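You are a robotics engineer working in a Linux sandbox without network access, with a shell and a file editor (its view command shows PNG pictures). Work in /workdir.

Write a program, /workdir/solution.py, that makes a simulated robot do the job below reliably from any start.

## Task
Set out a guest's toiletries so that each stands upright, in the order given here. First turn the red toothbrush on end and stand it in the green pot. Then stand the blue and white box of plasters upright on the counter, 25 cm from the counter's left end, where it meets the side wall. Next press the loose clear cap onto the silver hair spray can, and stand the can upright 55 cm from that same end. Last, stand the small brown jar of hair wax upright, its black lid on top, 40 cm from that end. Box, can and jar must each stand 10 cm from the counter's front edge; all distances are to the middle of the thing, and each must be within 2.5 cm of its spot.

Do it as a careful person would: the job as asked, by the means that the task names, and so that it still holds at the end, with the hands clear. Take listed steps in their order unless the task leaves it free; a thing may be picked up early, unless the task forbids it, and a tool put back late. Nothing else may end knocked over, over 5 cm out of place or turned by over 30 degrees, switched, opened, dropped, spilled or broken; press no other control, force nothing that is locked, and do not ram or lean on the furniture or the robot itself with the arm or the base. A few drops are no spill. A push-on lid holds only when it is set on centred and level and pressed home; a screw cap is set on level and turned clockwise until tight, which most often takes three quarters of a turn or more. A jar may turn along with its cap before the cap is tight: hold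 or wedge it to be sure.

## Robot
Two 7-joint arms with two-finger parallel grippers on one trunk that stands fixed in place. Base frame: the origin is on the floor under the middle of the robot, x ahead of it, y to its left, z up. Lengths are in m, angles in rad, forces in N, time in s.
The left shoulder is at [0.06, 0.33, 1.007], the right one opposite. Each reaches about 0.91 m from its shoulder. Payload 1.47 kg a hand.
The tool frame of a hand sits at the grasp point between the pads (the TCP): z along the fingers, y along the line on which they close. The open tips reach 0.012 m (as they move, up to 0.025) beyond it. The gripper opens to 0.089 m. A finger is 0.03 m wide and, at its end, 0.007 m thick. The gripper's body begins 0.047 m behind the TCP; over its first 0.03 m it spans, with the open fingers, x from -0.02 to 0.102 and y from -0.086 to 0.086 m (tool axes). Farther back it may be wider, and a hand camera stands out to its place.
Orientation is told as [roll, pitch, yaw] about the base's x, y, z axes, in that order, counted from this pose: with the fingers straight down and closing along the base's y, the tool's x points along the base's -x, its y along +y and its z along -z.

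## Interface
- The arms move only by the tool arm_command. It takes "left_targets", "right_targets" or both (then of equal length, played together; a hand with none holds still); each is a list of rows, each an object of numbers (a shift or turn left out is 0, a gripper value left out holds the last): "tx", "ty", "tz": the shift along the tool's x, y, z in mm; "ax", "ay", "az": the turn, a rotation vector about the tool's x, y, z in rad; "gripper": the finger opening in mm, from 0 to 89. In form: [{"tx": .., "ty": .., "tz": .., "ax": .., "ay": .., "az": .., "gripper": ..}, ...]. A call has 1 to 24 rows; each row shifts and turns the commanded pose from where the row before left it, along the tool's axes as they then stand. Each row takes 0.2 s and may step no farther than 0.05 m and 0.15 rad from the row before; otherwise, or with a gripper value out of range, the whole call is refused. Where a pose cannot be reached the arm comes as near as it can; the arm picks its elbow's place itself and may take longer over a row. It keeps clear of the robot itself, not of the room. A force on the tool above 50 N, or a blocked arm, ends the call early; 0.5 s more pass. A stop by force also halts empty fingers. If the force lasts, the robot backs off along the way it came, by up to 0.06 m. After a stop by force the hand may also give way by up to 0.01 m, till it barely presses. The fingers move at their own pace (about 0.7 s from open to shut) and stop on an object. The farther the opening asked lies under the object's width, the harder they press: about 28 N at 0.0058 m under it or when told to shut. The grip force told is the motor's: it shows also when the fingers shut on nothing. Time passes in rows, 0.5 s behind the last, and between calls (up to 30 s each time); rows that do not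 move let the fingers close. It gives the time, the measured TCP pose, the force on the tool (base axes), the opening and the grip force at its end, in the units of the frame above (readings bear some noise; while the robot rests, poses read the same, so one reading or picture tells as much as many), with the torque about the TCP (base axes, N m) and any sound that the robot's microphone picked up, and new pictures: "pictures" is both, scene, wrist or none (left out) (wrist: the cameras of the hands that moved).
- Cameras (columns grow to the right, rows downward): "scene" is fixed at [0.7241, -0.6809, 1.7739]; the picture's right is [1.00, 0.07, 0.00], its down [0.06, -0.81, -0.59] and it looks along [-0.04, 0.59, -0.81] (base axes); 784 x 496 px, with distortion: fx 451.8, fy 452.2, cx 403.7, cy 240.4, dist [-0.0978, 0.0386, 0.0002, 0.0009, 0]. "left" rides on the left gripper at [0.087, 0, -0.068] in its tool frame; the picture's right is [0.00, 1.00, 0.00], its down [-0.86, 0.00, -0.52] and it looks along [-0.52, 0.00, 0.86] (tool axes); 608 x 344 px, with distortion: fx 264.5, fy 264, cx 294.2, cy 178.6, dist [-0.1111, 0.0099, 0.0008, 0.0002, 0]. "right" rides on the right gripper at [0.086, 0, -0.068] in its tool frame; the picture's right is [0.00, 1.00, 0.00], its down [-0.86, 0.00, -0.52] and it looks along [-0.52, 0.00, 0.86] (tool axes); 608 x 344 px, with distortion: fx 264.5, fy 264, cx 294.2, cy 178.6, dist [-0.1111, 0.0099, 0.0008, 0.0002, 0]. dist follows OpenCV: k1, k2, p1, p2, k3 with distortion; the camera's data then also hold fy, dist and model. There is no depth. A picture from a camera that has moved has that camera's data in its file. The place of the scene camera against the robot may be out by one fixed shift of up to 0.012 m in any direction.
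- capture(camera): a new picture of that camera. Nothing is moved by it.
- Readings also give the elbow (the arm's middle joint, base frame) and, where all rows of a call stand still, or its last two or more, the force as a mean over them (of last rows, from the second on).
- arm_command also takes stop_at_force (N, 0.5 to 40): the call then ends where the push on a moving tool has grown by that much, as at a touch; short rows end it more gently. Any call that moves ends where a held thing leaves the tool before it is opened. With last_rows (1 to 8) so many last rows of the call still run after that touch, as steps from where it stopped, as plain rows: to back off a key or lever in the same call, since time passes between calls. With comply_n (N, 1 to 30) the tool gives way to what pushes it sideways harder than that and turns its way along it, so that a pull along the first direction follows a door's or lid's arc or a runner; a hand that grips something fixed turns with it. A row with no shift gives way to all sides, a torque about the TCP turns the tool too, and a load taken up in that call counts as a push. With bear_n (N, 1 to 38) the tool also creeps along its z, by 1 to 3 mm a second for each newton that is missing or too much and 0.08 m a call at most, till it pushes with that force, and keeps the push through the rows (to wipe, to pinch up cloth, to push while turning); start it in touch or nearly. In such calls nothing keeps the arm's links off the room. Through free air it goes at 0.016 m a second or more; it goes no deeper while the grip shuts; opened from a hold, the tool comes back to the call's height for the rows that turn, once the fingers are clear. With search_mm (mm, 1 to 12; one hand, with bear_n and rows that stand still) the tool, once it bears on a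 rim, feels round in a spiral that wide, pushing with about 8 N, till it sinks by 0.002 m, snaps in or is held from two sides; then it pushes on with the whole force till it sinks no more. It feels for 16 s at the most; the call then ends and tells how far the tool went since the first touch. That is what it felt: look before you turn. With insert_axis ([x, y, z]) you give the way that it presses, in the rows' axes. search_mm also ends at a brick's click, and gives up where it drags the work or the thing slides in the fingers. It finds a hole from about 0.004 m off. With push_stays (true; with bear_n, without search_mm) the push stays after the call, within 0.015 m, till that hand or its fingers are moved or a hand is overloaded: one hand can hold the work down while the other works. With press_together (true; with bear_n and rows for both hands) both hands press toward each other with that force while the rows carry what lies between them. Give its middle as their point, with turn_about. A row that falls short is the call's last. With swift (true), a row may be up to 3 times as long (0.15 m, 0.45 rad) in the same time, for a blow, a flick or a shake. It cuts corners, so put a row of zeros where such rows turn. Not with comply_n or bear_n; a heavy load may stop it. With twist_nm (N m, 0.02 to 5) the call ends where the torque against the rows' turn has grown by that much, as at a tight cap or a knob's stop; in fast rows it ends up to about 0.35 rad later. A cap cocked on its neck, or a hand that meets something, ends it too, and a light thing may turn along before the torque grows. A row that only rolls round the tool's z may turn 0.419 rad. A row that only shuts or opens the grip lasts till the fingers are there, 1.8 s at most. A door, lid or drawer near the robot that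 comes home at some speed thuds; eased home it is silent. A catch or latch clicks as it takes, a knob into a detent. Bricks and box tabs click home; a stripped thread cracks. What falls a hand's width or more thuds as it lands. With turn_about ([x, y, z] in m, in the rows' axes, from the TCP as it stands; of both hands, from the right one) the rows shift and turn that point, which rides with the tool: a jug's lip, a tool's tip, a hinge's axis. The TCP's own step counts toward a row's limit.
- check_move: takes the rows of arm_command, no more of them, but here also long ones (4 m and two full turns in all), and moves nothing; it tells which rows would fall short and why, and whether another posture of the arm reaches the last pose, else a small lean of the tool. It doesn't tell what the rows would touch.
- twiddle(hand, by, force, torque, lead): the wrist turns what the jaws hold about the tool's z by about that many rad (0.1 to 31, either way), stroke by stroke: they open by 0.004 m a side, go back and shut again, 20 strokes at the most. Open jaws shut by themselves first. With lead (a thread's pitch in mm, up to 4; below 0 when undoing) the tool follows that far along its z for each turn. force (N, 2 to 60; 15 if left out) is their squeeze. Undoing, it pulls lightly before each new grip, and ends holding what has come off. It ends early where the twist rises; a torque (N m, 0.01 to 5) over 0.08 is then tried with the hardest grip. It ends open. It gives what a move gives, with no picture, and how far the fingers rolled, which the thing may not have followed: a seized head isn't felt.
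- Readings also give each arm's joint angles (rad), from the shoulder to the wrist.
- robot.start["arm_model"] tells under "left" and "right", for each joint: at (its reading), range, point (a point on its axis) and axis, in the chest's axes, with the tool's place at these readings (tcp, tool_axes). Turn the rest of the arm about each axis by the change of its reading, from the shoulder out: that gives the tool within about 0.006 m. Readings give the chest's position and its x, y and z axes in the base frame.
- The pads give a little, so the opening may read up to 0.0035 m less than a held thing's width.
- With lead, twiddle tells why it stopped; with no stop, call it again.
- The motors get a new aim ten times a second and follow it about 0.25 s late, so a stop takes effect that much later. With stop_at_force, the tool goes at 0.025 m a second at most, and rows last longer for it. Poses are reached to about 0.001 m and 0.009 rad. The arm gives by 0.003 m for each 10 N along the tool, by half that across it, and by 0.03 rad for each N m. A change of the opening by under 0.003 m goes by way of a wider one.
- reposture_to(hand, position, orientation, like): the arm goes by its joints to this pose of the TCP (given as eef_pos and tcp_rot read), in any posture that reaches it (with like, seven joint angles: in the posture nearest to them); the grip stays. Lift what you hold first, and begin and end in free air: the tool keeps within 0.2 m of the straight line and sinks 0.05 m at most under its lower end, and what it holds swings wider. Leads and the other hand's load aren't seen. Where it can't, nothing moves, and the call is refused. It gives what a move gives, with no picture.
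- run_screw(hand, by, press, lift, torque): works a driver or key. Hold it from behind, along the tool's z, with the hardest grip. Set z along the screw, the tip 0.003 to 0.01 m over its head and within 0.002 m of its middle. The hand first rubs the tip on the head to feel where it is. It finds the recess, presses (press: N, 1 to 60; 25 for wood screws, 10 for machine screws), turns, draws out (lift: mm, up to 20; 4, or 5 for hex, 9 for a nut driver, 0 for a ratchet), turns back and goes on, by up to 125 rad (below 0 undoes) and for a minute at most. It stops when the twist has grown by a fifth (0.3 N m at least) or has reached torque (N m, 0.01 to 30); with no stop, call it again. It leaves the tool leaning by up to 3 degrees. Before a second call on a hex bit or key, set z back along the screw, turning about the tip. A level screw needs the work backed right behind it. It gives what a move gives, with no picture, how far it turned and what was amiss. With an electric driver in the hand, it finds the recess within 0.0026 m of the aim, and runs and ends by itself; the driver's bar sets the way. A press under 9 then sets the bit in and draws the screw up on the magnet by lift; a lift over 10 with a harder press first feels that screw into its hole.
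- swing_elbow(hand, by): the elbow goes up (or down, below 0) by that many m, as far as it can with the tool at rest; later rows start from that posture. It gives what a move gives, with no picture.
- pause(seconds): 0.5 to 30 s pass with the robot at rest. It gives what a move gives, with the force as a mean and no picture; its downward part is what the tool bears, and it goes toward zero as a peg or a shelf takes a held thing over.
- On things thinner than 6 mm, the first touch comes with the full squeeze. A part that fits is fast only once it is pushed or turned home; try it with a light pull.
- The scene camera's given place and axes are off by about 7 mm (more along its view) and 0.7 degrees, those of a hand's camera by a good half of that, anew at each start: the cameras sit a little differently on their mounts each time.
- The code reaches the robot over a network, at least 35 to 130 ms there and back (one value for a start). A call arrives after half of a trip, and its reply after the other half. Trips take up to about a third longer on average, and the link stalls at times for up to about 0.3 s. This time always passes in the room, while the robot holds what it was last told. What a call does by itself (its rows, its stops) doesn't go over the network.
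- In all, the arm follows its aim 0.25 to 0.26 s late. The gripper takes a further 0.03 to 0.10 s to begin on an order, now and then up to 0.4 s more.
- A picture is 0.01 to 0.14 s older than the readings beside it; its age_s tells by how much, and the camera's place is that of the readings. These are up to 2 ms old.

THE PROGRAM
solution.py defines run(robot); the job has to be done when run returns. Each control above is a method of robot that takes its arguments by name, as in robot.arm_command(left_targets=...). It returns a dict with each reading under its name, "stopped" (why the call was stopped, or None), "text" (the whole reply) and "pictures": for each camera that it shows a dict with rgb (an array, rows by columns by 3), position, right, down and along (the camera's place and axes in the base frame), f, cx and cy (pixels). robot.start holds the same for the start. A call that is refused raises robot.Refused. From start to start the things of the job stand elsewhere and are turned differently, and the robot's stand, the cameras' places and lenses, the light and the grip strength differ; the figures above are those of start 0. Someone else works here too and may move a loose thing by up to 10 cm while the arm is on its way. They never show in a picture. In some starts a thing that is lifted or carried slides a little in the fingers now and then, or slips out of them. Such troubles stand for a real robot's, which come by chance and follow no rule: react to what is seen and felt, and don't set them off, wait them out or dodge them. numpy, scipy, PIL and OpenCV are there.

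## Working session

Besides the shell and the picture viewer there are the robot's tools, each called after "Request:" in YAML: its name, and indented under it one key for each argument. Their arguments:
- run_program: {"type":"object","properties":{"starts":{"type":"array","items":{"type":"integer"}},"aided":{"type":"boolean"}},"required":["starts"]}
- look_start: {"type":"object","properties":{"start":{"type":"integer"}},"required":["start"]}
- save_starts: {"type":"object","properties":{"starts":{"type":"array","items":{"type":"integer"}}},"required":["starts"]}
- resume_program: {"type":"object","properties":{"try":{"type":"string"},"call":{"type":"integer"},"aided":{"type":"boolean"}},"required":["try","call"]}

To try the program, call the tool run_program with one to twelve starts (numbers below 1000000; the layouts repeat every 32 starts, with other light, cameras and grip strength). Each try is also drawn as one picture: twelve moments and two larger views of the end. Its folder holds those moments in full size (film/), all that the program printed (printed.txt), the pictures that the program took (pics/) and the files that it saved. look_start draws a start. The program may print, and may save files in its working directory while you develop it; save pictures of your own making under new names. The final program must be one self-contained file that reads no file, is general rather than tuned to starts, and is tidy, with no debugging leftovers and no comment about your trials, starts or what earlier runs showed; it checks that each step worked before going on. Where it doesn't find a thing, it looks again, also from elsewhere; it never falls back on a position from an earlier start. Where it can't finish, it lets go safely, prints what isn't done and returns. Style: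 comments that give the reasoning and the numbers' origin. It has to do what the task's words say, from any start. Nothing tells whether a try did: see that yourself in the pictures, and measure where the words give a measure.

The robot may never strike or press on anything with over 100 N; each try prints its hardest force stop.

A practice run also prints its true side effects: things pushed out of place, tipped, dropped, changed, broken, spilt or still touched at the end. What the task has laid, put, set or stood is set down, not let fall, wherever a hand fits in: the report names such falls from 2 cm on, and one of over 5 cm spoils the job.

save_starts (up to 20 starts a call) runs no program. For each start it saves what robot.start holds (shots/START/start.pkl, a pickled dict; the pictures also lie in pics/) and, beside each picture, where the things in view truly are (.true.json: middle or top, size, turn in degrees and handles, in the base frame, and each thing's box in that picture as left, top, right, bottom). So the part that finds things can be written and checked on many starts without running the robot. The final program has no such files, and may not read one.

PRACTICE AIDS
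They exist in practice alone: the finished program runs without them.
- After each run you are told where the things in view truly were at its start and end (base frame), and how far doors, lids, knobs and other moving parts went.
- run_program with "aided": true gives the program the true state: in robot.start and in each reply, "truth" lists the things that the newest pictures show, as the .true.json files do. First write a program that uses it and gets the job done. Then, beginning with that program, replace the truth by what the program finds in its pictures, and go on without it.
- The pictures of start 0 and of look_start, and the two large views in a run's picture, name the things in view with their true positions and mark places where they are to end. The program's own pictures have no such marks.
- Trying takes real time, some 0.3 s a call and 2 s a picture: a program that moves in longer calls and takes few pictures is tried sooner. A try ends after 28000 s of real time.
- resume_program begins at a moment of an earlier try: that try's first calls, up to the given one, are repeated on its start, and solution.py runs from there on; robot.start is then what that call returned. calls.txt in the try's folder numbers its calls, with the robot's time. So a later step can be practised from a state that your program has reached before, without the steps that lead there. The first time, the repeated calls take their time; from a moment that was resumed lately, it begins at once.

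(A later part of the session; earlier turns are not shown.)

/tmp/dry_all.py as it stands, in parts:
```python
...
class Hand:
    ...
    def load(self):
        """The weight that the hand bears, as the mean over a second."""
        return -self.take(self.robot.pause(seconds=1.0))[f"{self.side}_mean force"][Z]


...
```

Request:
run_program:
  starts: [183,184,186,187,188,189,190,191,4001,52346,700123,913377]
  aided: false

```text
start 183: the program ran to its end; ended at 230 s after 123 calls; force stops 0; side effects: none; picture: runs/040_start183/film.png
truly, at the start (base frame, m): toothbrush middle [0.331, -0.076, 0.824], turned 107.0 degrees; toothbrush pot top [0.498, -0.16, 0.822], turned -79.0 degrees; box of plasters middle [0.579, 0.479, 0.868], turned -40.0 degrees; short counter top [0.665, 0.22, 0.816], turned -90.0 degrees; hair spray can middle [0.396, 0.142, 0.91], turned -107.0 degrees; hair wax tin middle [0.48, 0.13, 0.85], turned -90.0 degrees; spray button middle [0.396, 0.142, 1.013], slid to -0.0 (shut 0.0, open 0.003); hair spray cap middle [0.48, 0.23, 0.846], turned -90.0 degrees; wax tin lid middle [0.48, 0.13, 0.88], turned -90.0 degrees; toothbrush pot middle [0.498, -0.16, 0.866], turned -79.0 degrees
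truly, at the end (base frame, m): toothbrush middle [0.506, -0.135, 0.916], turned 77.0 degrees; box of plasters middle [0.381, 0.283, 0.868], turned 90.0 degrees; short counter top [0.665, 0.22, 0.816], turned -90.0 degrees; hair spray can middle [0.383, -0.017, 0.91], turned 148.0 degrees; hair wax tin middle [0.382, 0.132, 0.85], turned -90.0 degrees; spray button middle [0.383, -0.017, 1.013], slid to -0.0 (shut 0.0, open 0.003); hair spray cap middle [0.383, -0.017, 0.997], turned 165.0 degrees; wax tin lid middle [0.382, 0.132, 0.88], turned -90.0 degrees; nail brush middle [0.63, 0.13, 0.833], turned -5.0 degrees; sponge middle [0.63, 0.02, 0.832]; toothbrush pot middle [0.498, -0.16, 0.866], turned -79.0 degrees
truly, parts that move: spray button slides from 0 (shut) to 3 (open) mm: -0 at the start, -0 to -0 on the way, -0 at the end; top towel drawer slides from 0 (shut) to 400 (open) mm: 0 at the start, 0 to 0 on the way, 0 at the end; left cupboard door turns from 0 (shut) to 95 (open) degrees: 0 at the start, 0 to 0 on the way, 0 at the end; soap pump slides from 0 (shut) to 15 (open) mm: -0 at the start, -0 to -0 on the way, -0 at the end; shower gel bottle flip lid turns from 0 (shut) to 150 (open) degrees: -0 at the start, -0 to -0 on the way, -0 at the end; conditioner bottle flip lid turns from 0 (shut) to 150 (open) degrees: -0 at the start, -0 to -0 on the way, -0 at the end
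Done: the toothbrush stands in the pot, and box, capped can and jar stand on their spots.

start 184: the program ran to its end; ended at 254 s after 143 calls; force stops 0; side effects: none; picture: runs/040_start184/film.png
truly, at the start (base frame, m): toothbrush middle [0.422, -0.329, 0.824], turned -86.0 degrees; toothbrush pot top [0.585, -0.424, 0.822], turned 99.0 degrees; box of plasters middle [0.692, 0.487, 0.868], turned -40.0 degrees; short counter top [0.765, 0.22, 0.816], turned -90.0 degrees; hair spray can middle [0.508, -0.02, 0.91], turned -130.0 degrees; hair wax tin middle [0.58, 0.13, 0.85], turned -90.0 degrees; spray button middle [0.508, -0.02, 1.013], slid to -0.0 (shut 0.0, open 0.003); wax tin lid middle [0.58, 0.13, 0.88], turned -90.0 degrees; hair spray cap middle [0.58, 0.23, 0.846], turned -90.0 degrees
truly, at the end (base frame, m): toothbrush middle [0.604, -0.442, 0.917], turned -39.0 degrees; toothbrush pot top [0.585, -0.424, 0.822], turned 99.0 degrees; box of plasters middle [0.483, 0.284, 0.868], turned -90.0 degrees; short counter top [0.765, 0.22, 0.816], turned -90.0 degrees; hair spray can middle [0.481, -0.019, 0.91], turned -115.0 degrees; hair wax tin middle [0.482, 0.132, 0.85], turned -90.0 degrees; spray button middle [0.481, -0.019, 1.013], slid to -0.0 (shut 0.0, open 0.003); hair spray cap middle [0.481, -0.019, 0.997], turned -165.0 degrees; wax tin lid middle [0.482, 0.132, 0.88], turned -90.0 degrees; nail brush middle [0.73, 0.13, 0.833], turned -5.0 degrees; toothbrush pot middle [0.585, -0.424, 0.866], turned 99.0 degrees; sponge middle [0.73, 0.02, 0.832]
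truly, parts that move: spray button slides from 0 (shut) to 3 (open) mm: -0 at the start, -0 to -0 on the way, -0 at the end; left cupboard door turns from 0 (shut) to 95 (open) degrees: 0 at the start, 0 to 0 on the way, 0 at the end; soap pump slides from 0 (shut) to 15 (open) mm: -0 at the start, -0 to -0 on the way, -0 at the end; drain stopper slides from 0 (shut) to 11 (open) mm: -0 at the start, -0 to -0 on the way, -0 at the end; shower gel bottle flip lid turns from 0 (shut) to 150 (open) degrees: -0 at the start, -0 to -0 on the way, -0 at the end; conditioner bottle flip lid turns from 0 (shut) to 150 (open) degrees: -0 at the start, -0 to -0 on the way, -0 at the end; top towel drawer slides from 0 (shut) to 400 (open) mm: 0 at the start, 0 to 0 on the way, 0 at the end; second towel drawer slides from 0 (shut) to 400 (open) mm: 0 at the start, 0 to 0 on the way, 0 at the end
Starting anew, as the hand met something on its way down to the brush.
Done: the toothbrush stands in the pot, and box, capped can and jar stand on their spots.

start 186: the program ran to its end; ended at 233 s after 126 calls; force stops 0; side effects: none; picture: runs/040_start186/film.png
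truly, at the start (base frame, m): toothbrush middle [0.535, -0.418, 0.824], turned 94.0 degrees; toothbrush pot top [0.391, -0.282, 0.822], turned 89.0 degrees; box of plasters middle [0.357, 0.392, 0.868], turned -40.0 degrees; short counter top [0.715, 0.17, 0.816], turned -90.0 degrees; hair spray can middle [0.572, -0.106, 0.91], turned 5.0 degrees; hair wax tin middle [0.53, 0.08, 0.85], turned -90.0 degrees; spray button middle [0.572, -0.106, 1.013], slid to -0.0 (shut 0.0, open 0.003); toothbrush pot middle [0.391, -0.282, 0.866], turned 89.0 degrees; wax tin lid middle [0.53, 0.08, 0.88], turned -90.0 degrees; hair spray cap middle [0.53, 0.18, 0.846], turned -90.0 degrees
truly, at the end (base frame, m): toothbrush middle [0.396, -0.307, 0.917], turned -69.0 degrees; toothbrush pot top [0.391, -0.282, 0.822], turned 89.0 degrees; box of plasters middle [0.43, 0.23, 0.868], turned -120.0 degrees; short counter top [0.715, 0.17, 0.816], turned -90.0 degrees; hair spray can middle [0.43, -0.069, 0.91], turned 50.0 degrees; hair wax tin middle [0.431, 0.081, 0.85], turned -90.0 degrees; spray button middle [0.43, -0.069, 1.013], slid to -0.0 (shut 0.0, open 0.003); hair spray cap middle [0.43, -0.069, 0.997], turned -105.0 degrees; wax tin lid middle [0.431, 0.081, 0.88], turned -90.0 degrees; toothbrush pot middle [0.391, -0.282, 0.866], turned 89.0 degrees; nail brush middle [0.68, 0.08, 0.833], turned -5.0 degrees; sponge middle [0.68, -0.03, 0.832]
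truly, parts that move: spray button slides from 0 (shut) to 3 (open) mm: -0 at the start, -0 to -0 on the way, -0 at the end; soap pump slides from 0 (shut) to 15 (open) mm: -0 at the start, -0 to -0 on the way, -0 at the end; drain stopper slides from 0 (shut) to 11 (open) mm: -0 at the start, -0 to -0 on the way, -0 at the end; left cupboard door turns from 0 (shut) to 95 (open) degrees: 0 at the start, 0 to 0 on the way, 0 at the end; top towel drawer slides from 0 (shut) to 400 (open) mm: 0 at the start, 0 to 0 on the way, 0 at the end; second towel drawer slides from 0 (shut) to 400 (open) mm: 0 at the start, 0 to 0 on the way, 0 at the end
Done: the toothbrush stands in the pot, and box, capped can and jar stand on their spots.

start 187: the program ran to its end; ended at 239 s after 126 calls; force stops 0; side effects: none; picture: runs/040_start187/film.png
truly, at the start (base frame, m): toothbrush middle [0.465, -0.421, 0.824], turned 63.0 degrees; box of plasters middle [0.551, 0.385, 0.868], turned -40.0 degrees; short counter top [0.765, 0.17, 0.816], turned -90.0 degrees; hair spray can middle [0.404, -0.105, 0.91], turned -34.0 degrees; hair wax tin middle [0.58, 0.08, 0.85], turned -90.0 degrees; spray button middle [0.404, -0.105, 1.013], slid to -0.0 (shut 0.0, open 0.003); wax tin lid middle [0.58, 0.08, 0.88], turned -90.0 degrees; hair spray cap middle [0.58, 0.18, 0.846], turned -90.0 degrees; toothbrush pot middle [0.453, -0.233, 0.866], turned -125.0 degrees
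truly, at the end (base frame, m): toothbrush middle [0.434, -0.216, 0.916], turned 135.0 degrees; box of plasters middle [0.482, 0.233, 0.868], turned -90.0 degrees; short counter top [0.765, 0.17, 0.816], turned -90.0 degrees; hair spray can middle [0.482, -0.067, 0.91], turned -34.0 degrees; hair wax tin middle [0.482, 0.082, 0.85], turned -90.0 degrees; spray button middle [0.482, -0.067, 1.013], slid to -0.0 (shut 0.0, open 0.003); hair spray cap middle [0.482, -0.067, 0.997], turned -180.0 degrees; wax tin lid middle [0.482, 0.082, 0.88], turned -90.0 degrees; toothbrush pot middle [0.453, -0.233, 0.866], turned -125.0 degrees; nail brush middle [0.73, 0.08, 0.833], turned -5.0 degrees; sponge middle [0.73, -0.03, 0.832]
truly, parts that move: spray button slides from 0 (shut) to 3 (open) mm: -0 at the start, -0 to -0 on the way, -0 at the end; left cupboard door turns from 0 (shut) to 95 (open) degrees: 0 at the start, 0 to 0 on the way, 0 at the end; top towel drawer slides from 0 (shut) to 400 (open) mm: 0 at the start, 0 to 0 on the way, 0 at the end; second towel drawer slides from 0 (shut) to 400 (open) mm: 0 at the start, 0 to 0 on the way, 0 at the end
Done: the toothbrush stands in the pot, and box, capped can and jar stand on their spots.

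start 188: the program ran to its end; ended at 224 s after 127 calls; force stops 0; side effects: none; picture: runs/040_start188/film.png
truly, at the start (base frame, m): toothbrush middle [0.53, -0.158, 0.824], turned 3.0 degrees; toothbrush pot top [0.665, -0.321, 0.823], turned 174.0 degrees; box of plasters middle [0.525, 0.144, 0.868], turned -40.0 degrees; short counter top [0.815, 0.17, 0.816], turned -90.0 degrees; hair spray can middle [0.5, -0.088, 0.91], turned 143.0 degrees; hair wax tin middle [0.63, 0.08, 0.85], turned -90.0 degrees; spray button middle [0.5, -0.088, 1.013], slid to -0.0 (shut 0.0, open 0.003); wax tin lid middle [0.63, 0.08, 0.88], turned -90.0 degrees
truly, at the end (base frame, m): toothbrush middle [0.685, -0.335, 0.916], turned -32.0 degrees; toothbrush pot top [0.665, -0.321, 0.823], turned 174.0 degrees; box of plasters middle [0.527, 0.233, 0.868], turned -45.0 degrees; short counter top [0.815, 0.17, 0.816], turned -90.0 degrees; hair spray can middle [0.527, -0.069, 0.91], turned 143.0 degrees; hair wax tin middle [0.528, 0.081, 0.85], turned -45.0 degrees; spray button middle [0.527, -0.069, 1.013], slid to -0.0 (shut 0.0, open 0.003); hair spray cap middle [0.527, -0.069, 0.997], turned -150.0 degrees; wax tin lid middle [0.528, 0.081, 0.88], turned -45.0 degrees; nail brush middle [0.78, 0.08, 0.833], turned -5.0 degrees; sponge middle [0.78, -0.03, 0.832]
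truly, parts that move: spray button slides from 0 (shut) to 3 (open) mm: -0 at the start, -0 to -0 on the way, -0 at the end; top towel drawer slides from 0 (shut) to 400 (open) mm: 0 at the start, 0 to 0 on the way, 0 at the end; left cupboard door turns from 0 (shut) to 95 (open) degrees: 0 at the start, 0 to 0 on the way, 0 at the end; soap pump slides from 0 (shut) to 15 (open) mm: -0 at the start, -0 to -0 on the way, -0 at the end; drain stopper slides from 0 (shut) to 11 (open) mm: -0 at the start, -0 to -0 on the way, -0 at the end; second towel drawer slides from 0 (shut) to 400 (open) mm: 0 at the start, 0 to 0 on the way, 0 at the end
Done: the toothbrush stands in the pot, and box, capped can and jar stand on their spots.

start 189: the program ran to its end; ended at 220 s after 123 calls; force stops 0; side effects: none; picture: runs/040_start189/film.png
truly, at the start (base frame, m): toothbrush middle [0.497, -0.31, 0.824], turned 165.0 degrees; toothbrush pot top [0.597, -0.094, 0.822], turned 39.0 degrees; box of plasters middle [0.559, 0.492, 0.868], turned -40.0 degrees; short counter top [0.765, 0.22, 0.816], turned -90.0 degrees; hair spray can middle [0.565, 0.056, 0.91], turned 154.0 degrees; hair wax tin middle [0.58, 0.13, 0.85], turned -90.0 degrees; spray button middle [0.565, 0.056, 1.013], slid to -0.0 (shut 0.0, open 0.003); wax tin lid middle [0.58, 0.13, 0.88], turned -90.0 degrees; hair spray cap middle [0.58, 0.23, 0.846], turned -90.0 degrees; toothbrush pot middle [0.597, -0.094, 0.866], turned 39.0 degrees
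truly, at the end (base frame, m): toothbrush middle [0.591, -0.069, 0.916], turned 106.0 degrees; toothbrush pot top [0.597, -0.094, 0.822], turned 39.0 degrees; box of plasters middle [0.483, 0.28, 0.868], turned -90.0 degrees; short counter top [0.765, 0.22, 0.816], turned -90.0 degrees; hair spray can middle [0.48, -0.017, 0.91], turned 153.0 degrees; hair wax tin middle [0.482, 0.132, 0.85], turned -90.0 degrees; spray button middle [0.48, -0.017, 1.013], slid to -0.0 (shut 0.0, open 0.003); hair spray cap middle [0.48, -0.017, 0.997], turned -60.0 degrees; wax tin lid middle [0.482, 0.132, 0.88], turned -90.0 degrees; toothbrush pot middle [0.597, -0.094, 0.866], turned 39.0 degrees; nail brush middle [0.73, 0.13, 0.833], turned -5.0 degrees; sponge middle [0.73, 0.02, 0.832]
truly, parts that move: spray button slides from 0 (shut) to 3 (open) mm: -0 at the start, -0 to -0 on the way, -0 at the end; left cupboard door turns from 0 (shut) to 95 (open) degrees: 0 at the start, 0 to 0 on the way, 0 at the end; soap pump slides from 0 (shut) to 15 (open) mm: -0 at the start, -0 to -0 on the way, -0 at the end; top towel drawer slides from 0 (shut) to 400 (open) mm: 0 at the start, 0 to 0 on the way, 0 at the end; second towel drawer slides from 0 (shut) to 400 (open) mm: 0 at the start, 0 to 0 on the way, 0 at the end
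Done: the toothbrush stands in the pot, and box, capped can and jar stand on their spots.

start 190: the program ran to its end; ended at 244 s after 136 calls; force stops 0; side effects: none; picture: runs/040_start190/film.png
truly, at the start (base frame, m): toothbrush middle [0.444, -0.19, 0.824], turned -94.0 degrees; toothbrush pot top [0.447, -0.392, 0.822], turned -121.0 degrees; box of plasters middle [0.492, 0.326, 0.868], turned -40.0 degrees; short counter top [0.715, 0.22, 0.816], turned -90.0 degrees; hair spray can middle [0.503, -0.062, 0.91], turned 87.0 degrees; hair wax tin middle [0.53, 0.13, 0.85], turned -90.0 degrees; spray button middle [0.503, -0.062, 1.013], slid to -0.0 (shut 0.0, open 0.003); wax tin lid middle [0.53, 0.13, 0.88], turned -90.0 degrees; hair spray cap middle [0.53, 0.23, 0.846], turned -90.0 degrees; toothbrush pot middle [0.447, -0.392, 0.866], turned -121.0 degrees
truly, at the end (base frame, m): toothbrush middle [0.431, -0.413, 0.916], turned -125.0 degrees; toothbrush pot top [0.447, -0.392, 0.822], turned -121.0 degrees; box of plasters middle [0.429, 0.286, 0.868], turned -90.0 degrees; short counter top [0.715, 0.22, 0.816], turned -90.0 degrees; hair spray can middle [0.427, -0.018, 0.91], turned 88.0 degrees; hair wax tin middle [0.429, 0.133, 0.85], turned -90.0 degrees; spray button middle [0.427, -0.018, 1.013], slid to -0.0 (shut 0.0, open 0.003); hair spray cap middle [0.427, -0.018, 0.997], turned -179.0 degrees; wax tin lid middle [0.429, 0.133, 0.88], turned -90.0 degrees; toothbrush pot middle [0.447, -0.392, 0.866], turned -121.0 degrees; nail brush middle [0.68, 0.13, 0.833], turned -5.0 degrees; sponge middle [0.68, 0.02, 0.832]
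truly, parts that move: spray button slides from 0 (shut) to 3 (open) mm: -0 at the start, -0 to -0 on the way, -0 at the end; left cupboard door turns from 0 (shut) to 95 (open) degrees: 0 at the start, 0 to 0 on the way, 0 at the end; top towel drawer slides from 0 (shut) to 400 (open) mm: 0 at the start, 0 to 0 on the way, 0 at the end; second towel drawer slides from 0 (shut) to 400 (open) mm: 0 at the start, 0 to 0 on the way, 0 at the end; soap pump slides from 0 (shut) to 15 (open) mm: -0 at the start, -0 to -0 on the way, -0 at the end
Starting anew, as the brush has moved.
Done: the toothbrush stands in the pot, and box, capped can and jar stand on their spots.

start 191: the program ran to its end; ended at 236 s after 132 calls; force stops 0; side effects: none; picture: runs/040_start191/film.png
truly, at the start (base frame, m): toothbrush middle [0.401, -0.127, 0.824], turned 95.0 degrees; toothbrush pot top [0.541, -0.156, 0.822], turned -124.0 degrees; box of plasters middle [0.582, 0.486, 0.868], turned -40.0 degrees; short counter top [0.765, 0.27, 0.816], turned -90.0 degrees; hair spray can middle [0.535, 0.011, 0.91], turned -137.0 degrees; hair wax tin middle [0.58, 0.18, 0.85], turned -90.0 degrees; spray button middle [0.535, 0.011, 1.013], slid to -0.0 (shut 0.0, open 0.003); toothbrush pot middle [0.541, -0.156, 0.866], turned -124.0 degrees; wax tin lid middle [0.58, 0.18, 0.88], turned -90.0 degrees; hair spray cap middle [0.58, 0.28, 0.846], turned -90.0 degrees
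truly, at the end (base frame, m): toothbrush middle [0.555, -0.134, 0.917], turned 64.0 degrees; box of plasters middle [0.482, 0.327, 0.868], turned -90.0 degrees; short counter top [0.765, 0.27, 0.816], turned -90.0 degrees; hair spray can middle [0.481, 0.03, 0.91], turned -122.0 degrees; hair wax tin middle [0.482, 0.181, 0.85], turned -90.0 degrees; spray button middle [0.481, 0.03, 1.013], slid to -0.0 (shut 0.0, open 0.003); hair spray cap middle [0.481, 0.03, 0.997], turned -165.0 degrees; wax tin lid middle [0.482, 0.181, 0.88], turned -90.0 degrees; nail brush middle [0.73, 0.18, 0.833], turned -5.0 degrees; sponge middle [0.73, 0.07, 0.832]
truly, parts that move: spray button slides from 0 (shut) to 3 (open) mm: -0 at the start, -0 to -0 on the way, -0 at the end; left cupboard door turns from 0 (shut) to 95 (open) degrees: 0 at the start, 0 to 0 on the way, 0 at the end; soap pump slides from 0 (shut) to 15 (open) mm: -0 at the start, -0 to -0 on the way, -0 at the end; top towel drawer slides from 0 (shut) to 400 (open) mm: 0 at the start, 0 to 0 on the way, 0 at the end; second towel drawer slides from 0 (shut) to 400 (open) mm: 0 at the start, 0 to 0 on the way, 0 at the end
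Starting anew, as the cap did not go onto the can.
Done: the toothbrush stands in the pot, and box, capped can and jar stand on their spots.

start 4001: the program ran to its end; ended at 270 s after 149 calls; force stops 0; side effects: none; picture: runs/040_start4001/film.png
truly, at the start (base frame, m): toothbrush middle [0.47, -0.477, 0.824], turned 96.0 degrees; toothbrush pot top [0.525, -0.303, 0.822], turned 18.0 degrees; box of plasters middle [0.409, 0.427, 0.868], turned -40.0 degrees; short counter top [0.765, 0.17, 0.816], turned -90.0 degrees; hair spray can middle [0.552, -0.012, 0.91], turned -64.0 degrees; hair wax tin middle [0.58, 0.08, 0.85], turned -90.0 degrees; spray button middle [0.552, -0.012, 1.013], slid to -0.0 (shut 0.0, open 0.003); hair spray cap middle [0.58, 0.18, 0.846], turned -90.0 degrees; wax tin lid middle [0.58, 0.08, 0.88], turned -90.0 degrees; toothbrush pot middle [0.525, -0.303, 0.866], turned 18.0 degrees
truly, at the end (base frame, m): toothbrush middle [0.527, -0.278, 0.916], turned 92.0 degrees; toothbrush pot top [0.525, -0.303, 0.822], turned 18.0 degrees; box of plasters middle [0.493, 0.242, 0.868], turned -135.0 degrees; short counter top [0.765, 0.17, 0.816], turned -90.0 degrees; hair spray can middle [0.482, -0.067, 0.91], turned -64.0 degrees; hair wax tin middle [0.484, 0.082, 0.85], turned -60.0 degrees; spray button middle [0.482, -0.067, 1.013], slid to -0.0 (shut 0.0, open 0.003); hair spray cap middle [0.482, -0.067, 0.997], turned -165.0 degrees; wax tin lid middle [0.484, 0.082, 0.88], turned -60.0 degrees; toothbrush pot middle [0.525, -0.303, 0.866], turned 18.0 degrees; nail brush middle [0.73, 0.08, 0.833], turned -5.0 degrees; sponge middle [0.73, -0.03, 0.832]
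truly, parts that move: spray button slides from 0 (shut) to 3 (open) mm: -0 at the start, -0 to -0 on the way, -0 at the end; right cupboard door turns from 0 (shut) to 95 (open) degrees: 0 at the start, 0 to 0 on the way, 0 at the end; top towel drawer slides from 0 (shut) to 400 (open) mm: 0 at the start, 0 to 0 on the way, 0 at the end; second towel drawer slides from 0 (shut) to 400 (open) mm: 0 at the start, 0 to 0 on the way, 0 at the end
Starting anew, as the brush has moved.
Starting anew, as the brush has moved.
Done: the toothbrush stands in the pot, and box, capped can and jar stand on their spots.

start 52346: the program ran to its end; ended at 236 s after 126 calls; force stops 0; side effects: none; picture: runs/040_start52346/film.png
truly, at the start (base frame, m): toothbrush middle [0.535, -0.418, 0.824], turned 94.0 degrees; toothbrush pot top [0.391, -0.282, 0.822], turned 89.0 degrees; box of plasters middle [0.357, 0.392, 0.868], turned -40.0 degrees; short counter top [0.715, 0.17, 0.816], turned -90.0 degrees; hair spray can middle [0.572, -0.106, 0.91], turned 5.0 degrees; hair wax tin middle [0.53, 0.08, 0.85], turned -90.0 degrees; spray button middle [0.572, -0.106, 1.013], slid to -0.0 (shut 0.0, open 0.003); toothbrush pot middle [0.391, -0.282, 0.866], turned 89.0 degrees; wax tin lid middle [0.53, 0.08, 0.88], turned -90.0 degrees; hair spray cap middle [0.53, 0.18, 0.846], turned -90.0 degrees
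truly, at the end (base frame, m): toothbrush middle [0.403, -0.305, 0.916], turned -55.0 degrees; toothbrush pot top [0.391, -0.282, 0.822], turned 89.0 degrees; box of plasters middle [0.43, 0.231, 0.868], turned -120.0 degrees; short counter top [0.715, 0.17, 0.816], turned -90.0 degrees; hair spray can middle [0.43, -0.07, 0.91], turned 5.0 degrees; hair wax tin middle [0.43, 0.081, 0.85], turned -90.0 degrees; spray button middle [0.43, -0.07, 1.013], slid to -0.0 (shut 0.0, open 0.003); hair spray cap middle [0.43, -0.07, 0.997], turned -90.0 degrees; wax tin lid middle [0.43, 0.081, 0.88], turned -90.0 degrees; toothbrush pot middle [0.391, -0.282, 0.866], turned 89.0 degrees; nail brush middle [0.68, 0.08, 0.833], turned -5.0 degrees; sponge middle [0.68, -0.03, 0.832]
truly, parts that move: spray button slides from 0 (shut) to 3 (open) mm: -0 at the start, -0 to -0 on the way, -0 at the end; soap pump slides from 0 (shut) to 15 (open) mm: -0 at the start, -0 to -0 on the way, -0 at the end; drain stopper slides from 0 (shut) to 11 (open) mm: -0 at the start, -0 to -0 on the way, -0 at the end; left cupboard door turns from 0 (shut) to 95 (open) degrees: 0 at the start, 0 to 0 on the way, 0 at the end; top towel drawer slides from 0 (shut) to 400 (open) mm: 0 at the start, 0 to 0 on the way, 0 at the end; second towel drawer slides from 0 (shut) to 400 (open) mm: 0 at the start, 0 to 0 on the way, 0 at the end
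Done: the toothbrush stands in the pot, and box, capped can and jar stand on their spots.

start 700123: the program ran to its end; ended at 236 s after 126 calls; force stops 0; side effects: none; picture: runs/040_start700123/film.png
truly, at the start (base frame, m): toothbrush middle [0.465, -0.421, 0.824], turned 63.0 degrees; toothbrush pot top [0.453, -0.233, 0.822], turned -125.0 degrees; box of plasters middle [0.551, 0.385, 0.868], turned -40.0 degrees; short counter top [0.765, 0.17, 0.816], turned -90.0 degrees; hair spray can middle [0.404, -0.105, 0.91], turned -34.0 degrees; hair wax tin middle [0.58, 0.08, 0.85], turned -90.0 degrees; spray button middle [0.404, -0.105, 1.013], slid to -0.0 (shut 0.0, open 0.003); wax tin lid middle [0.58, 0.08, 0.88], turned -90.0 degrees; toothbrush pot middle [0.453, -0.233, 0.866], turned -125.0 degrees; hair spray cap middle [0.58, 0.18, 0.846], turned -90.0 degrees
truly, at the end (base frame, m): toothbrush middle [0.459, -0.208, 0.915], turned 81.0 degrees; toothbrush pot top [0.453, -0.233, 0.822], turned -125.0 degrees; box of plasters middle [0.479, 0.234, 0.868], turned -91.0 degrees; short counter top [0.765, 0.17, 0.816], turned -90.0 degrees; hair spray can middle [0.48, -0.067, 0.91], turned -34.0 degrees; hair wax tin middle [0.48, 0.082, 0.85], turned -90.0 degrees; spray button middle [0.48, -0.067, 1.013], slid to -0.0 (shut 0.0, open 0.003); hair spray cap middle [0.48, -0.067, 0.997], turned -178.0 degrees; wax tin lid middle [0.48, 0.082, 0.88], turned -90.0 degrees; toothbrush pot middle [0.453, -0.233, 0.866], turned -125.0 degrees; nail brush middle [0.73, 0.08, 0.833], turned -5.0 degrees; sponge middle [0.73, -0.03, 0.832]
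truly, parts that move: spray button slides from 0 (shut) to 3 (open) mm: -0 at the start, -0 to -0 on the way, -0 at the end; left cupboard door turns from 0 (shut) to 95 (open) degrees: 0 at the start, 0 to 0 on the way, 0 at the end; top towel drawer slides from 0 (shut) to 400 (open) mm: 0 at the start, 0 to 0 on the way, 0 at the end; second towel drawer slides from 0 (shut) to 400 (open) mm: 0 at the start, 0 to 0 on the way, 0 at the end
Done: the toothbrush stands in the pot, and box, capped can and jar stand on their spots.

start 913377: the program ran to its end; ended at 235 s after 127 calls; force stops 0; side effects: none; picture: runs/040_start913377/film.png
truly, at the start (base frame, m): toothbrush middle [0.47, -0.477, 0.824], turned 96.0 degrees; toothbrush pot top [0.525, -0.303, 0.822], turned 18.0 degrees; box of plasters middle [0.409, 0.427, 0.868], turned -40.0 degrees; short counter top [0.765, 0.17, 0.816], turned -90.0 degrees; hair spray can middle [0.552, -0.012, 0.91], turned -64.0 degrees; hair wax tin middle [0.58, 0.08, 0.85], turned -90.0 degrees; spray button middle [0.552, -0.012, 1.013], slid to -0.0 (shut 0.0, open 0.003); wax tin lid middle [0.58, 0.08, 0.88], turned -90.0 degrees; hair spray cap middle [0.58, 0.18, 0.846], turned -90.0 degrees; toothbrush pot middle [0.525, -0.303, 0.866], turned 18.0 degrees
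truly, at the end (base frame, m): toothbrush middle [0.534, -0.279, 0.915], turned 78.0 degrees; toothbrush pot top [0.525, -0.303, 0.822], turned 18.0 degrees; box of plasters middle [0.479, 0.231, 0.868], turned -135.0 degrees; short counter top [0.765, 0.17, 0.816], turned -90.0 degrees; hair spray can middle [0.479, -0.071, 0.91], turned -64.0 degrees; hair wax tin middle [0.479, 0.08, 0.85], turned -90.0 degrees; spray button middle [0.479, -0.071, 1.013], slid to -0.0 (shut 0.0, open 0.003); hair spray cap middle [0.479, -0.071, 0.997], turned -150.0 degrees; wax tin lid middle [0.479, 0.08, 0.88], turned -90.0 degrees; toothbrush pot middle [0.525, -0.303, 0.866], turned 18.0 degrees; nail brush middle [0.73, 0.08, 0.833], turned -5.0 degrees; sponge middle [0.73, -0.03, 0.832]
truly, parts that move: spray button slides from 0 (shut) to 3 (open) mm: -0 at the start, -0 to -0 on the way, -0 at the end; left cupboard door turns from 0 (shut) to 95 (open) degrees: 0 at the start, 0 to 0 on the way, 0 at the end; top towel drawer slides from 0 (shut) to 400 (open) mm: 0 at the start, 0 to 0 on the way, 0 at the end; second towel drawer slides from 0 (shut) to 400 (open) mm: 0 at the start, 0 to 0 on the way, 0 at the end
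Done: the toothbrush stands in the pot, and box, capped can and jar stand on their spots.
```

View /workdir/runs/040_start191/film.png

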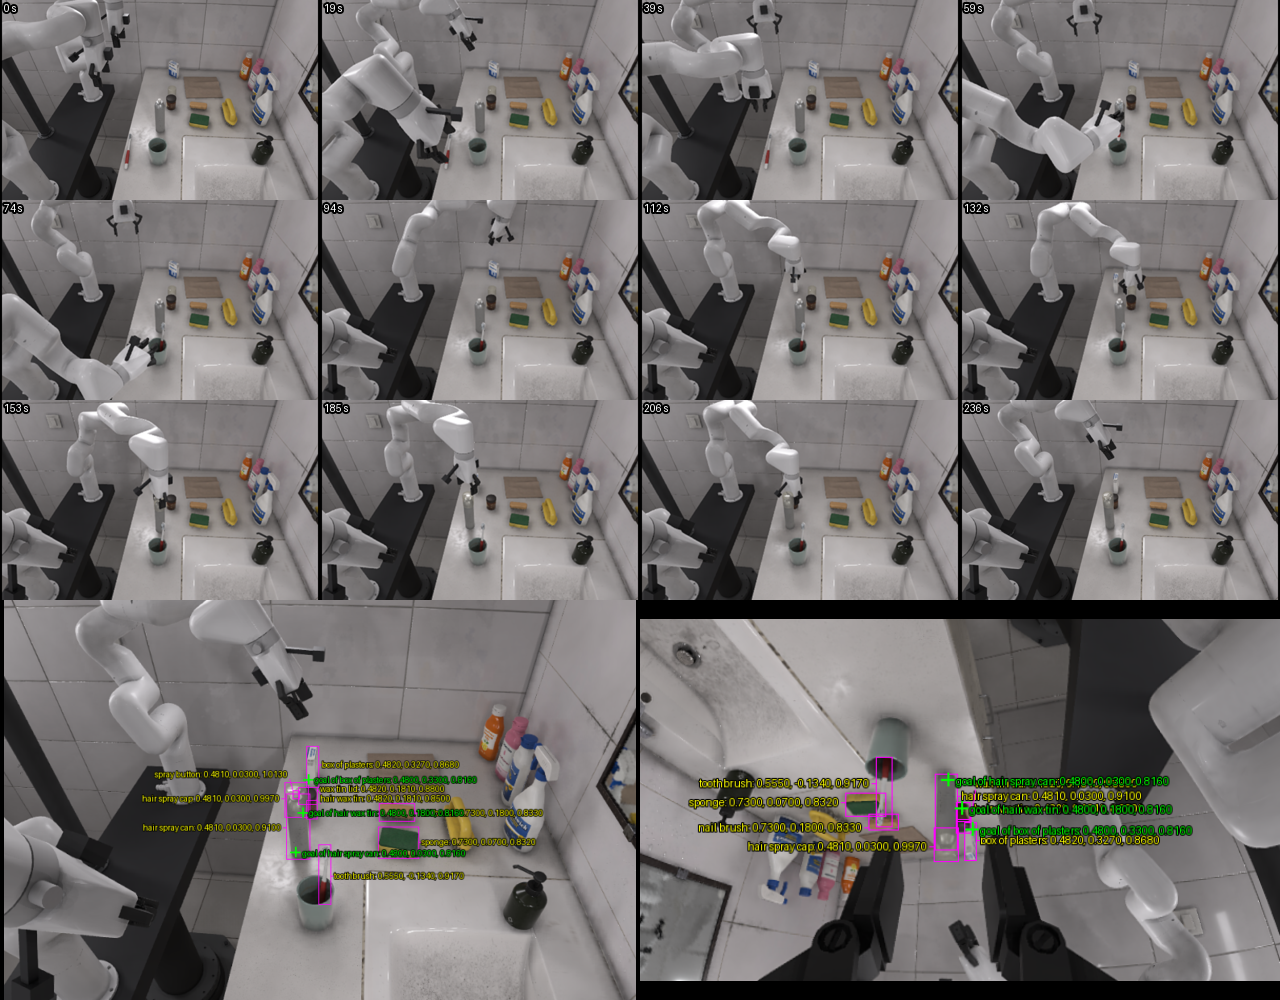

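```bash
cd /workdir/runs/040_start191; cat calls.txt | awk '{printf "%s:%s:%s ", $1,$2,substr($4,1,3)}'; echo; ls pics | grep png | tr '\n' ' '; cat ../../dev/lv.py; cat ../../dev/spy.py
```

```text
1:6.8:arm 2:8.2:arm 3:8.3:cap 4:13.9:arm 5:15.3:arm 6:15.4:cap 7:18.0:arm 8:19.1:rep 9:19.3:cap 10:32.7:arm 11:35.0:arm 12:39.0:arm 13:39.1:cap 14:39.3:cap 15:41.9:arm 16:42.0:cap 17:42.2:cap 18:44.0:arm 19:46.9:arm 20:47.0:cap 21:48.3:arm 22:49.7:arm 23:50.5:arm 24:51.6:arm 25:53.8:arm 26:59.2:arm 27:60.4:arm 28:61.2:arm 29:61.4:cap 30:61.6:cap 31:62.8:arm 32:68.2:arm 33:70.4:arm 34:70.5:cap 35:72.2:arm 36:74.2:arm 37:78.8:arm 38:80.1:rep 39:80.2:cap 40:86.0:arm 41:88.8:arm 42:94.0:arm 43:94.1:cap 44:94.3:cap 45:96.4:arm 46:96.5:cap 47:96.8:cap 48:98.5:arm 49:102.1:arm 50:102.3:cap 51:103.4:arm 52:104.6:arm 53:106.6:arm 54:111.6:arm 55:112.4:arm 56:112.5:cap 57:112.8:cap 58:114.9:arm 59:116.1:arm 60:117.9:arm 61:118.0:cap 62:118.3:cap 63:121.9:arm 64:124.7:arm 65:124.8:cap 66:125.0:cap 67:127.5:arm 68:127.6:cap 69:127.8:cap 70:129.0:arm 71:132.2:arm 72:132.3:cap 73:133.3:arm 74:135.1:arm 75:138.7:arm 76:144.1:arm 77:145.1:arm 78:145.9:arm 79:146.1:cap 80:146.4:cap 81:147.7:arm 82:152.7:arm 83:155.2:arm 84:157.9:arm 85:158.8:arm 86:158.9:cap 87:159.1:cap 88:160.3:arm 89:164.2:arm 90:167.9:arm 91:169.8:arm 92:171.4:pau 93:172.7:arm 94:175.2:arm 95:176.0:arm 96:176.3:cap 97:176.5:cap 98:178.6:arm 99:179.8:arm 100:181.6:arm 101:181.7:cap 102:182.0:cap 103:185.2:arm 104:187.7:arm 105:187.8:cap 106:188.0:cap 107:190.4:arm 108:190.6:cap 109:190.8:cap 110:192.0:arm 111:195.2:arm 112:195.3:cap 113:196.3:arm 114:198.1:arm 115:200.1:arm 116:202.5:arm 117:203.3:arm 118:203.4:cap 119:203.7:cap 120:205.6:arm 121:206.8:arm 122:208.6:arm 123:208.8:cap 124:209.0:cap 125:214.8:arm 126:218.6:arm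 127:219.8:rep 128:224.5:arm 129:224.7:cap 130:230.8:arm 131:235.4:arm 132:235.5:cap 
000_left.png 000_right.png 000_scene.png 004_right.png 008_left.png 012_left.png 018_right.png 019_left.png 021_right.png 022_left.png 026_right.png 037_right.png 038_left.png 043_left.png 050_right.png 056_left.png 057_right.png 059_left.png 060_right.png 064_left.png 071_left.png 072_right.png 077_left.png 078_right.png 082_left.png 083_right.png 085_left.png 086_right.png 090_left.png 098_left.png 099_right.png 106_left.png 107_right.png 118_left.png 119_right.png 123_left.png 124_right.png 128_left.png 129_right.png 131_left.png 132_right.png 136_left.png 142_left.png 143_right.png 148_left.png 149_right.png 155_right.png 159_left.png # helpers to view logged pictures of new-style runs
import sys,pickle,numpy as np,cv2
sys.path.insert(0,'/workdir/dev')
from vis import *
_L={}
def log(run):
    if run not in _L: _L[run]=pickle.load(open(glob.glob(f'/workdir/runs/{run}/log.pkl')[0],'rb'))
    return _L[run]
def V(run,i):
    L=log(run); e=L[i]; c=e['cam']; p=dict(e['pic']); p['rgb']=cv2.imdecode(p['png'],1)
    m=(e.get('mounts') or L[-1]['mounts'])[c]
    v=S.View(p,tool(e['state'],c),e['state'][c+'_finger_gap'],m)
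    if 'balls' in e: v.hide(*e['balls']['left' if c=='right' else 'right'])
    v.e=e; v.things={t[0]:S.Thing(*t) for t in e.get('things',[])}
    v.held={s:S.Thing(*t).moved(*tool(e['state'],s)) for s,t in e.get('held',{}).items() if t}
    return v
def sheet(ims,cols,out):
    h,w=ims[0].shape[:2]; ims=[cv2.resize(i,(w,h)) for i in ims]
    while len(ims)%cols: ims.append(np.zeros_like(ims[0]))
    cv2.imwrite(out,np.vstack([np.hstack(ims[k:k+cols]) for k in range(0,len(ims),cols)]))
if __name__=='__main__':
    ims=[]
    for a in sys.argv[1:]:
        run,idx=a.split(':')
        for i in map(int,idx.split(',')):
            v=V(run,i); im=show(v); im[v.shown<.5]=im[v.shown<.5]*.8+[40,0,0]
            for t in v.things.values(): draw(v,t,im,col=(0,200,0))
            for t in v.held.values(): draw(v,t,im,col=(0,255,255))
            cv2.putText(im,f'{run[-9:]} {i} {v.e["cam"]}',(10,20),0,.6,(0,255,255),2); ims.append(im)
    sheet(ims,2,'/tmp/v.png')


# ======================= dev wrapper =======================
import time, pickle, os, sys, traceback
NAMES={'brush':'toothbrush','pot':'toothbrush pot','box':'box of plasters','can':'hair spray can','cap':'hair spray cap','jar':'hair wax tin'}
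LOG=None; SPY=None
def log(*a):
    print(f'[{SPY.n:3d} {SPY.state["t"]:6.1f}]',*a,file=LOG,flush=True)
class Spy:
    def __init__(s,robot):
        s._r=robot; s.start=robot.start; s.Refused=robot.Refused; s.T={}; s.log=[]; s.state=dict(robot.start); s.note=''; s.n=0; s.job=None; s.events=[]
    def _take(s,rep):
        s.state.update({k:v for k,v in rep.items() if k not in('pictures','truth','arm_model')})
        for t in rep.get('truth') or []:
            if 'centre' not in t and t['name']=='toothbrush pot': t=dict(t,centre=[t['top'][0],t['top'][1],0.866])
            o=s.T.get(t['name'])
            if o and 'centre' in t and t['name'] in NAMES.values() and np.linalg.norm(np.subtract(o['centre'],t['centre']))>0.004:
                d=[np.linalg.norm(np.subtract(s.state[h+'_eef_pos'],t['centre'])) for h in('left','right')]
                if min(d)>0.16: log(f"  !! {t['name']} moved {o['centre']} -> {t['centre']} tilt {t.get('tilt')} yaw {o.get('yaw')}->{t.get('yaw')} hands {np.round(d,2)}")
            s.T[t['name']]=t
        for c,p in (rep.get('pictures') or {}).items():
            if c=='scene': continue
            p=dict(p); p['png']=cv2.imencode('.png',p.pop('rgb'))[1]
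            e=dict(cam=c,pic=p,state=dict(s.state),truth=dict(s.T),fresh=[t['name'] for t in rep.get('truth') or []],note=s.note,n=s.n)
            if s.job:
                w=s.job.world; pk=lambda t:t and (t.name,t.centre.copy(),t.axes.copy())
                e.update(things=[pk(t) for t in w.things.values()],held={h.side:pk(h.held) for h in w.hands},mounts={h.side:h.mount for h in w.hands},counter=w.counter and (w.counter.corner,w.counter.yaw),balls={h.side:h.balls() for h in w.hands})
            s.log.append(e)
        if s.job and s.job.world.counter and 'short counter' in s.T:
            P,A,_=s.job.world.hands[0].arm.forward(np.array([s.state['left_joint angles']])); a=A[0,3,1]; cl=s.T['short counter']['top'][1]+.31-(P[0,3,1]+.11*a+.048*np.sqrt(1-a*a))
            if cl<.02 and s.n>4: log(f'  !! elbow {cl:.3f}',r2(s.state['left_joint angles']))
            b=A[0,5,1]; cl=s.T['short counter']['top'][1]+.31-(P[0,5,1]+max(.083*b,-.048*b)+.0375*np.sqrt(1-b*b))
            if cl<.015 and s.n>4: log(f'  !! wrist {cl:.3f}',r2(s.state['left_joint angles']))
        if 'leant' in rep['text']: log('  !! leant',[l for l in rep['text'].splitlines() if 'leant' in l])
        if rep.get('stopped') and 'as much as was asked' not in rep['stopped']: log('  !! stop:',rep['stopped'])
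        for l in rep['text'].splitlines():
            if l.startswith('heard'): log('  ',l)
    def __getattr__(s,n):
        f=getattr(s._r,n)
        def g(**k):
            rep=f(**k); s.n+=1; s._take(rep); return rep
        return g
def mm(v): return np.round(np.asarray(v)*1000,1).tolist()
def r2(v): return np.round(np.asarray(v,float),2).tolist()
def err(th):
    t=SPY.T.get(NAMES.get('can' if th.name=='capped can' else th.name))
    if not t: return ''
    return f"err {mm(th.centre-t['centre'])} tilt {t.get('tilt')} yaw {t.get('yaw')}"
def desc(th): return f"{th.name} {mm(th.centre)} up {r2(th.up)} x {r2(th.axes[:,0])} {err(th)}"
def wrap_fn(owner,name,after=None,before=None):
    f=owner[name] if isinstance(owner,dict) else getattr(owner,name)
    def g(*a,**k):
        if before: before(*a,**k)
        t0=time.process_time(); r=f(*a,**k)
        if after: after(r,time.process_time()-t0,*a,**k)
        return r
    if isinstance(owner,dict): owner[name]=g
    else: setattr(owner,name,g)
G=globals()
wrap_fn(G,'fit_on_counter',lambda r,t,v,th,pl,*a:log(f'      fit n={len(pl)} v={len(v)} d={np.linalg.norm(v[-1].position-r[0].centre):.2f} s={r[1]:.2f}',desc(r[0])))
wrap_fn(G,'fit_in_pot',lambda r,t,v,pot:log(f'      inpot s={r[1]:.2f}',desc(r[0])))
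wrap_fn(G,'fit_in_hand',lambda r,t,v,held,tool:log(f'    inhand {held.name} shift {mm(r.centre-held.centre)} turn {np.arcsin(np.cross(held.up,r.up)[1]):.3f} | old {err(held.moved(*tool))} | new {err(r.moved(*tool))}'))
wrap_fn(G,'calibrated',lambda r,t,v:log('   calib',mm(r[0]),round(r[1],2)))
wrap_fn(G,'find_counter',lambda r,t,v:log('   counter',mm(r[0].corner),round(r[0].yaw,4),round(r[1],2),'true',SPY.T.get('short counter') and mm(np.add(SPY.T['short counter']['top'][:2],[-.385,.31]))))
wrap_fn(World,'view',None,lambda w,h,*a:log('    view',h.side,len(SPY.log),r2(h.pose)))
wrap_fn(World,'find_missing',None,lambda w:w.missing and (log('!! find missing',w.missing),SPY.events.append('missing '+','.join(w.missing))))
wrap_fn(World,'travel',lambda r,t,w,h,*a:r or log('!! no travel',h.side))
wrap_fn(Job,'plan_pick',lambda r,t,j,h,n,g,w:log('plan_pick',h.side,n,r[0] and r2(r[0].pose),f'{t:.1f}s'))
wrap_fn(Job,'close_on',lambda r,t,j,h,*a:log('  holding',h.held.name,round(h.gap,4),err(h.held.moved(*h.measured()))))
wrap_fn(Job,'carry',lambda r,t,j,h,*a:log('  carried to',r2(r),round(h.gap,4),f'{t:.1f}s',h.held.name,err(h.held.moved(*h.measured()))))
wrap_fn(Job,'let_go',lambda r,t,j,h,*a:log('  let go',desc(r)))
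wrap_fn(Hand,'feel',lambda r,t,h,p,f,*a:log('   feel',f,r,'short of aim',mm(h.measured()[0]-p[:3]),'F',h.read('force').tolist(),'gap',round(h.gap,4)))
_st=Hand.straighten
def _s(h):
    q,n,p=h.joints,SPY.n,h.pose; _st(h)
    if SPY.n>n: log('  straightened',h.side,r2(q),'->',r2(h.joints),mm(h.pose-p))
Hand.straighten=_s
wrap_fn(Hand,'load',lambda r,t,h,*a:log('   load',r))
wrap_fn(Job,'make_way',None,lambda j,n,g:(log('!! make way',n),SPY.events.append('make way '+n)))
_ti=Trouble.__init__
def _t(self,m): log('!! TROUBLE',m); _ti(self,m)
Trouble.__init__=_t
_ji=Job.__init__
def _j(self,r): _ji(self,r); SPY.job=self
Job.__init__=_j
_run=run
def run(robot):
    global LOG,SPY
    LOG=open('log.txt','w'); SPY=Spy(robot); SPY._take(robot.start)
    try: _run(SPY)
    except Exception: traceback.print_exc(file=LOG); print(traceback.format_exc()[-600:])
    finally:
        if SPY.events: print(SPY.events)
        if SPY.job and SPY.job.world.counter:
            for t in SPY.job.things.values(): log('END',desc(t))
        pickle.dump(SPY.log,open('log.pkl','wb')); LOG.close()
```

```bash
cd /workdir/runs/040_start191/pics; python - <<'E'
import cv2,numpy as np,json
ims=[cv2.imread(f'{n}.png') for n in ('090_left','098_left','106_left','118_left')]
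for n in ('090_left','098_left','106_left','118_left'):
    j=json.load(open(n+'.json')); print(n,{k:j[k] for k in j if k in('position','along')})
cv2.imwrite('/tmp/v.png',np.vstack([np.hstack(ims[:2]),np.hstack(ims[2:])]))
E
```

```text
090_left {'position': [0.6241, 0.2058, 0.9347], 'along': [-0.2619, 0.4527, -0.8523]}
098_left {'position': [0.4599, -0.0321, 1.162], 'along': [0.4521, 0.266, -0.8513]}
106_left {'position': [0.4605, -0.0327, 1.1412], 'along': [0.4518, 0.2658, -0.8516]}
118_left {'position': [0.4213, -0.0321, 1.0971], 'along': [0.3738, 0.3767, -0.8475]}
```

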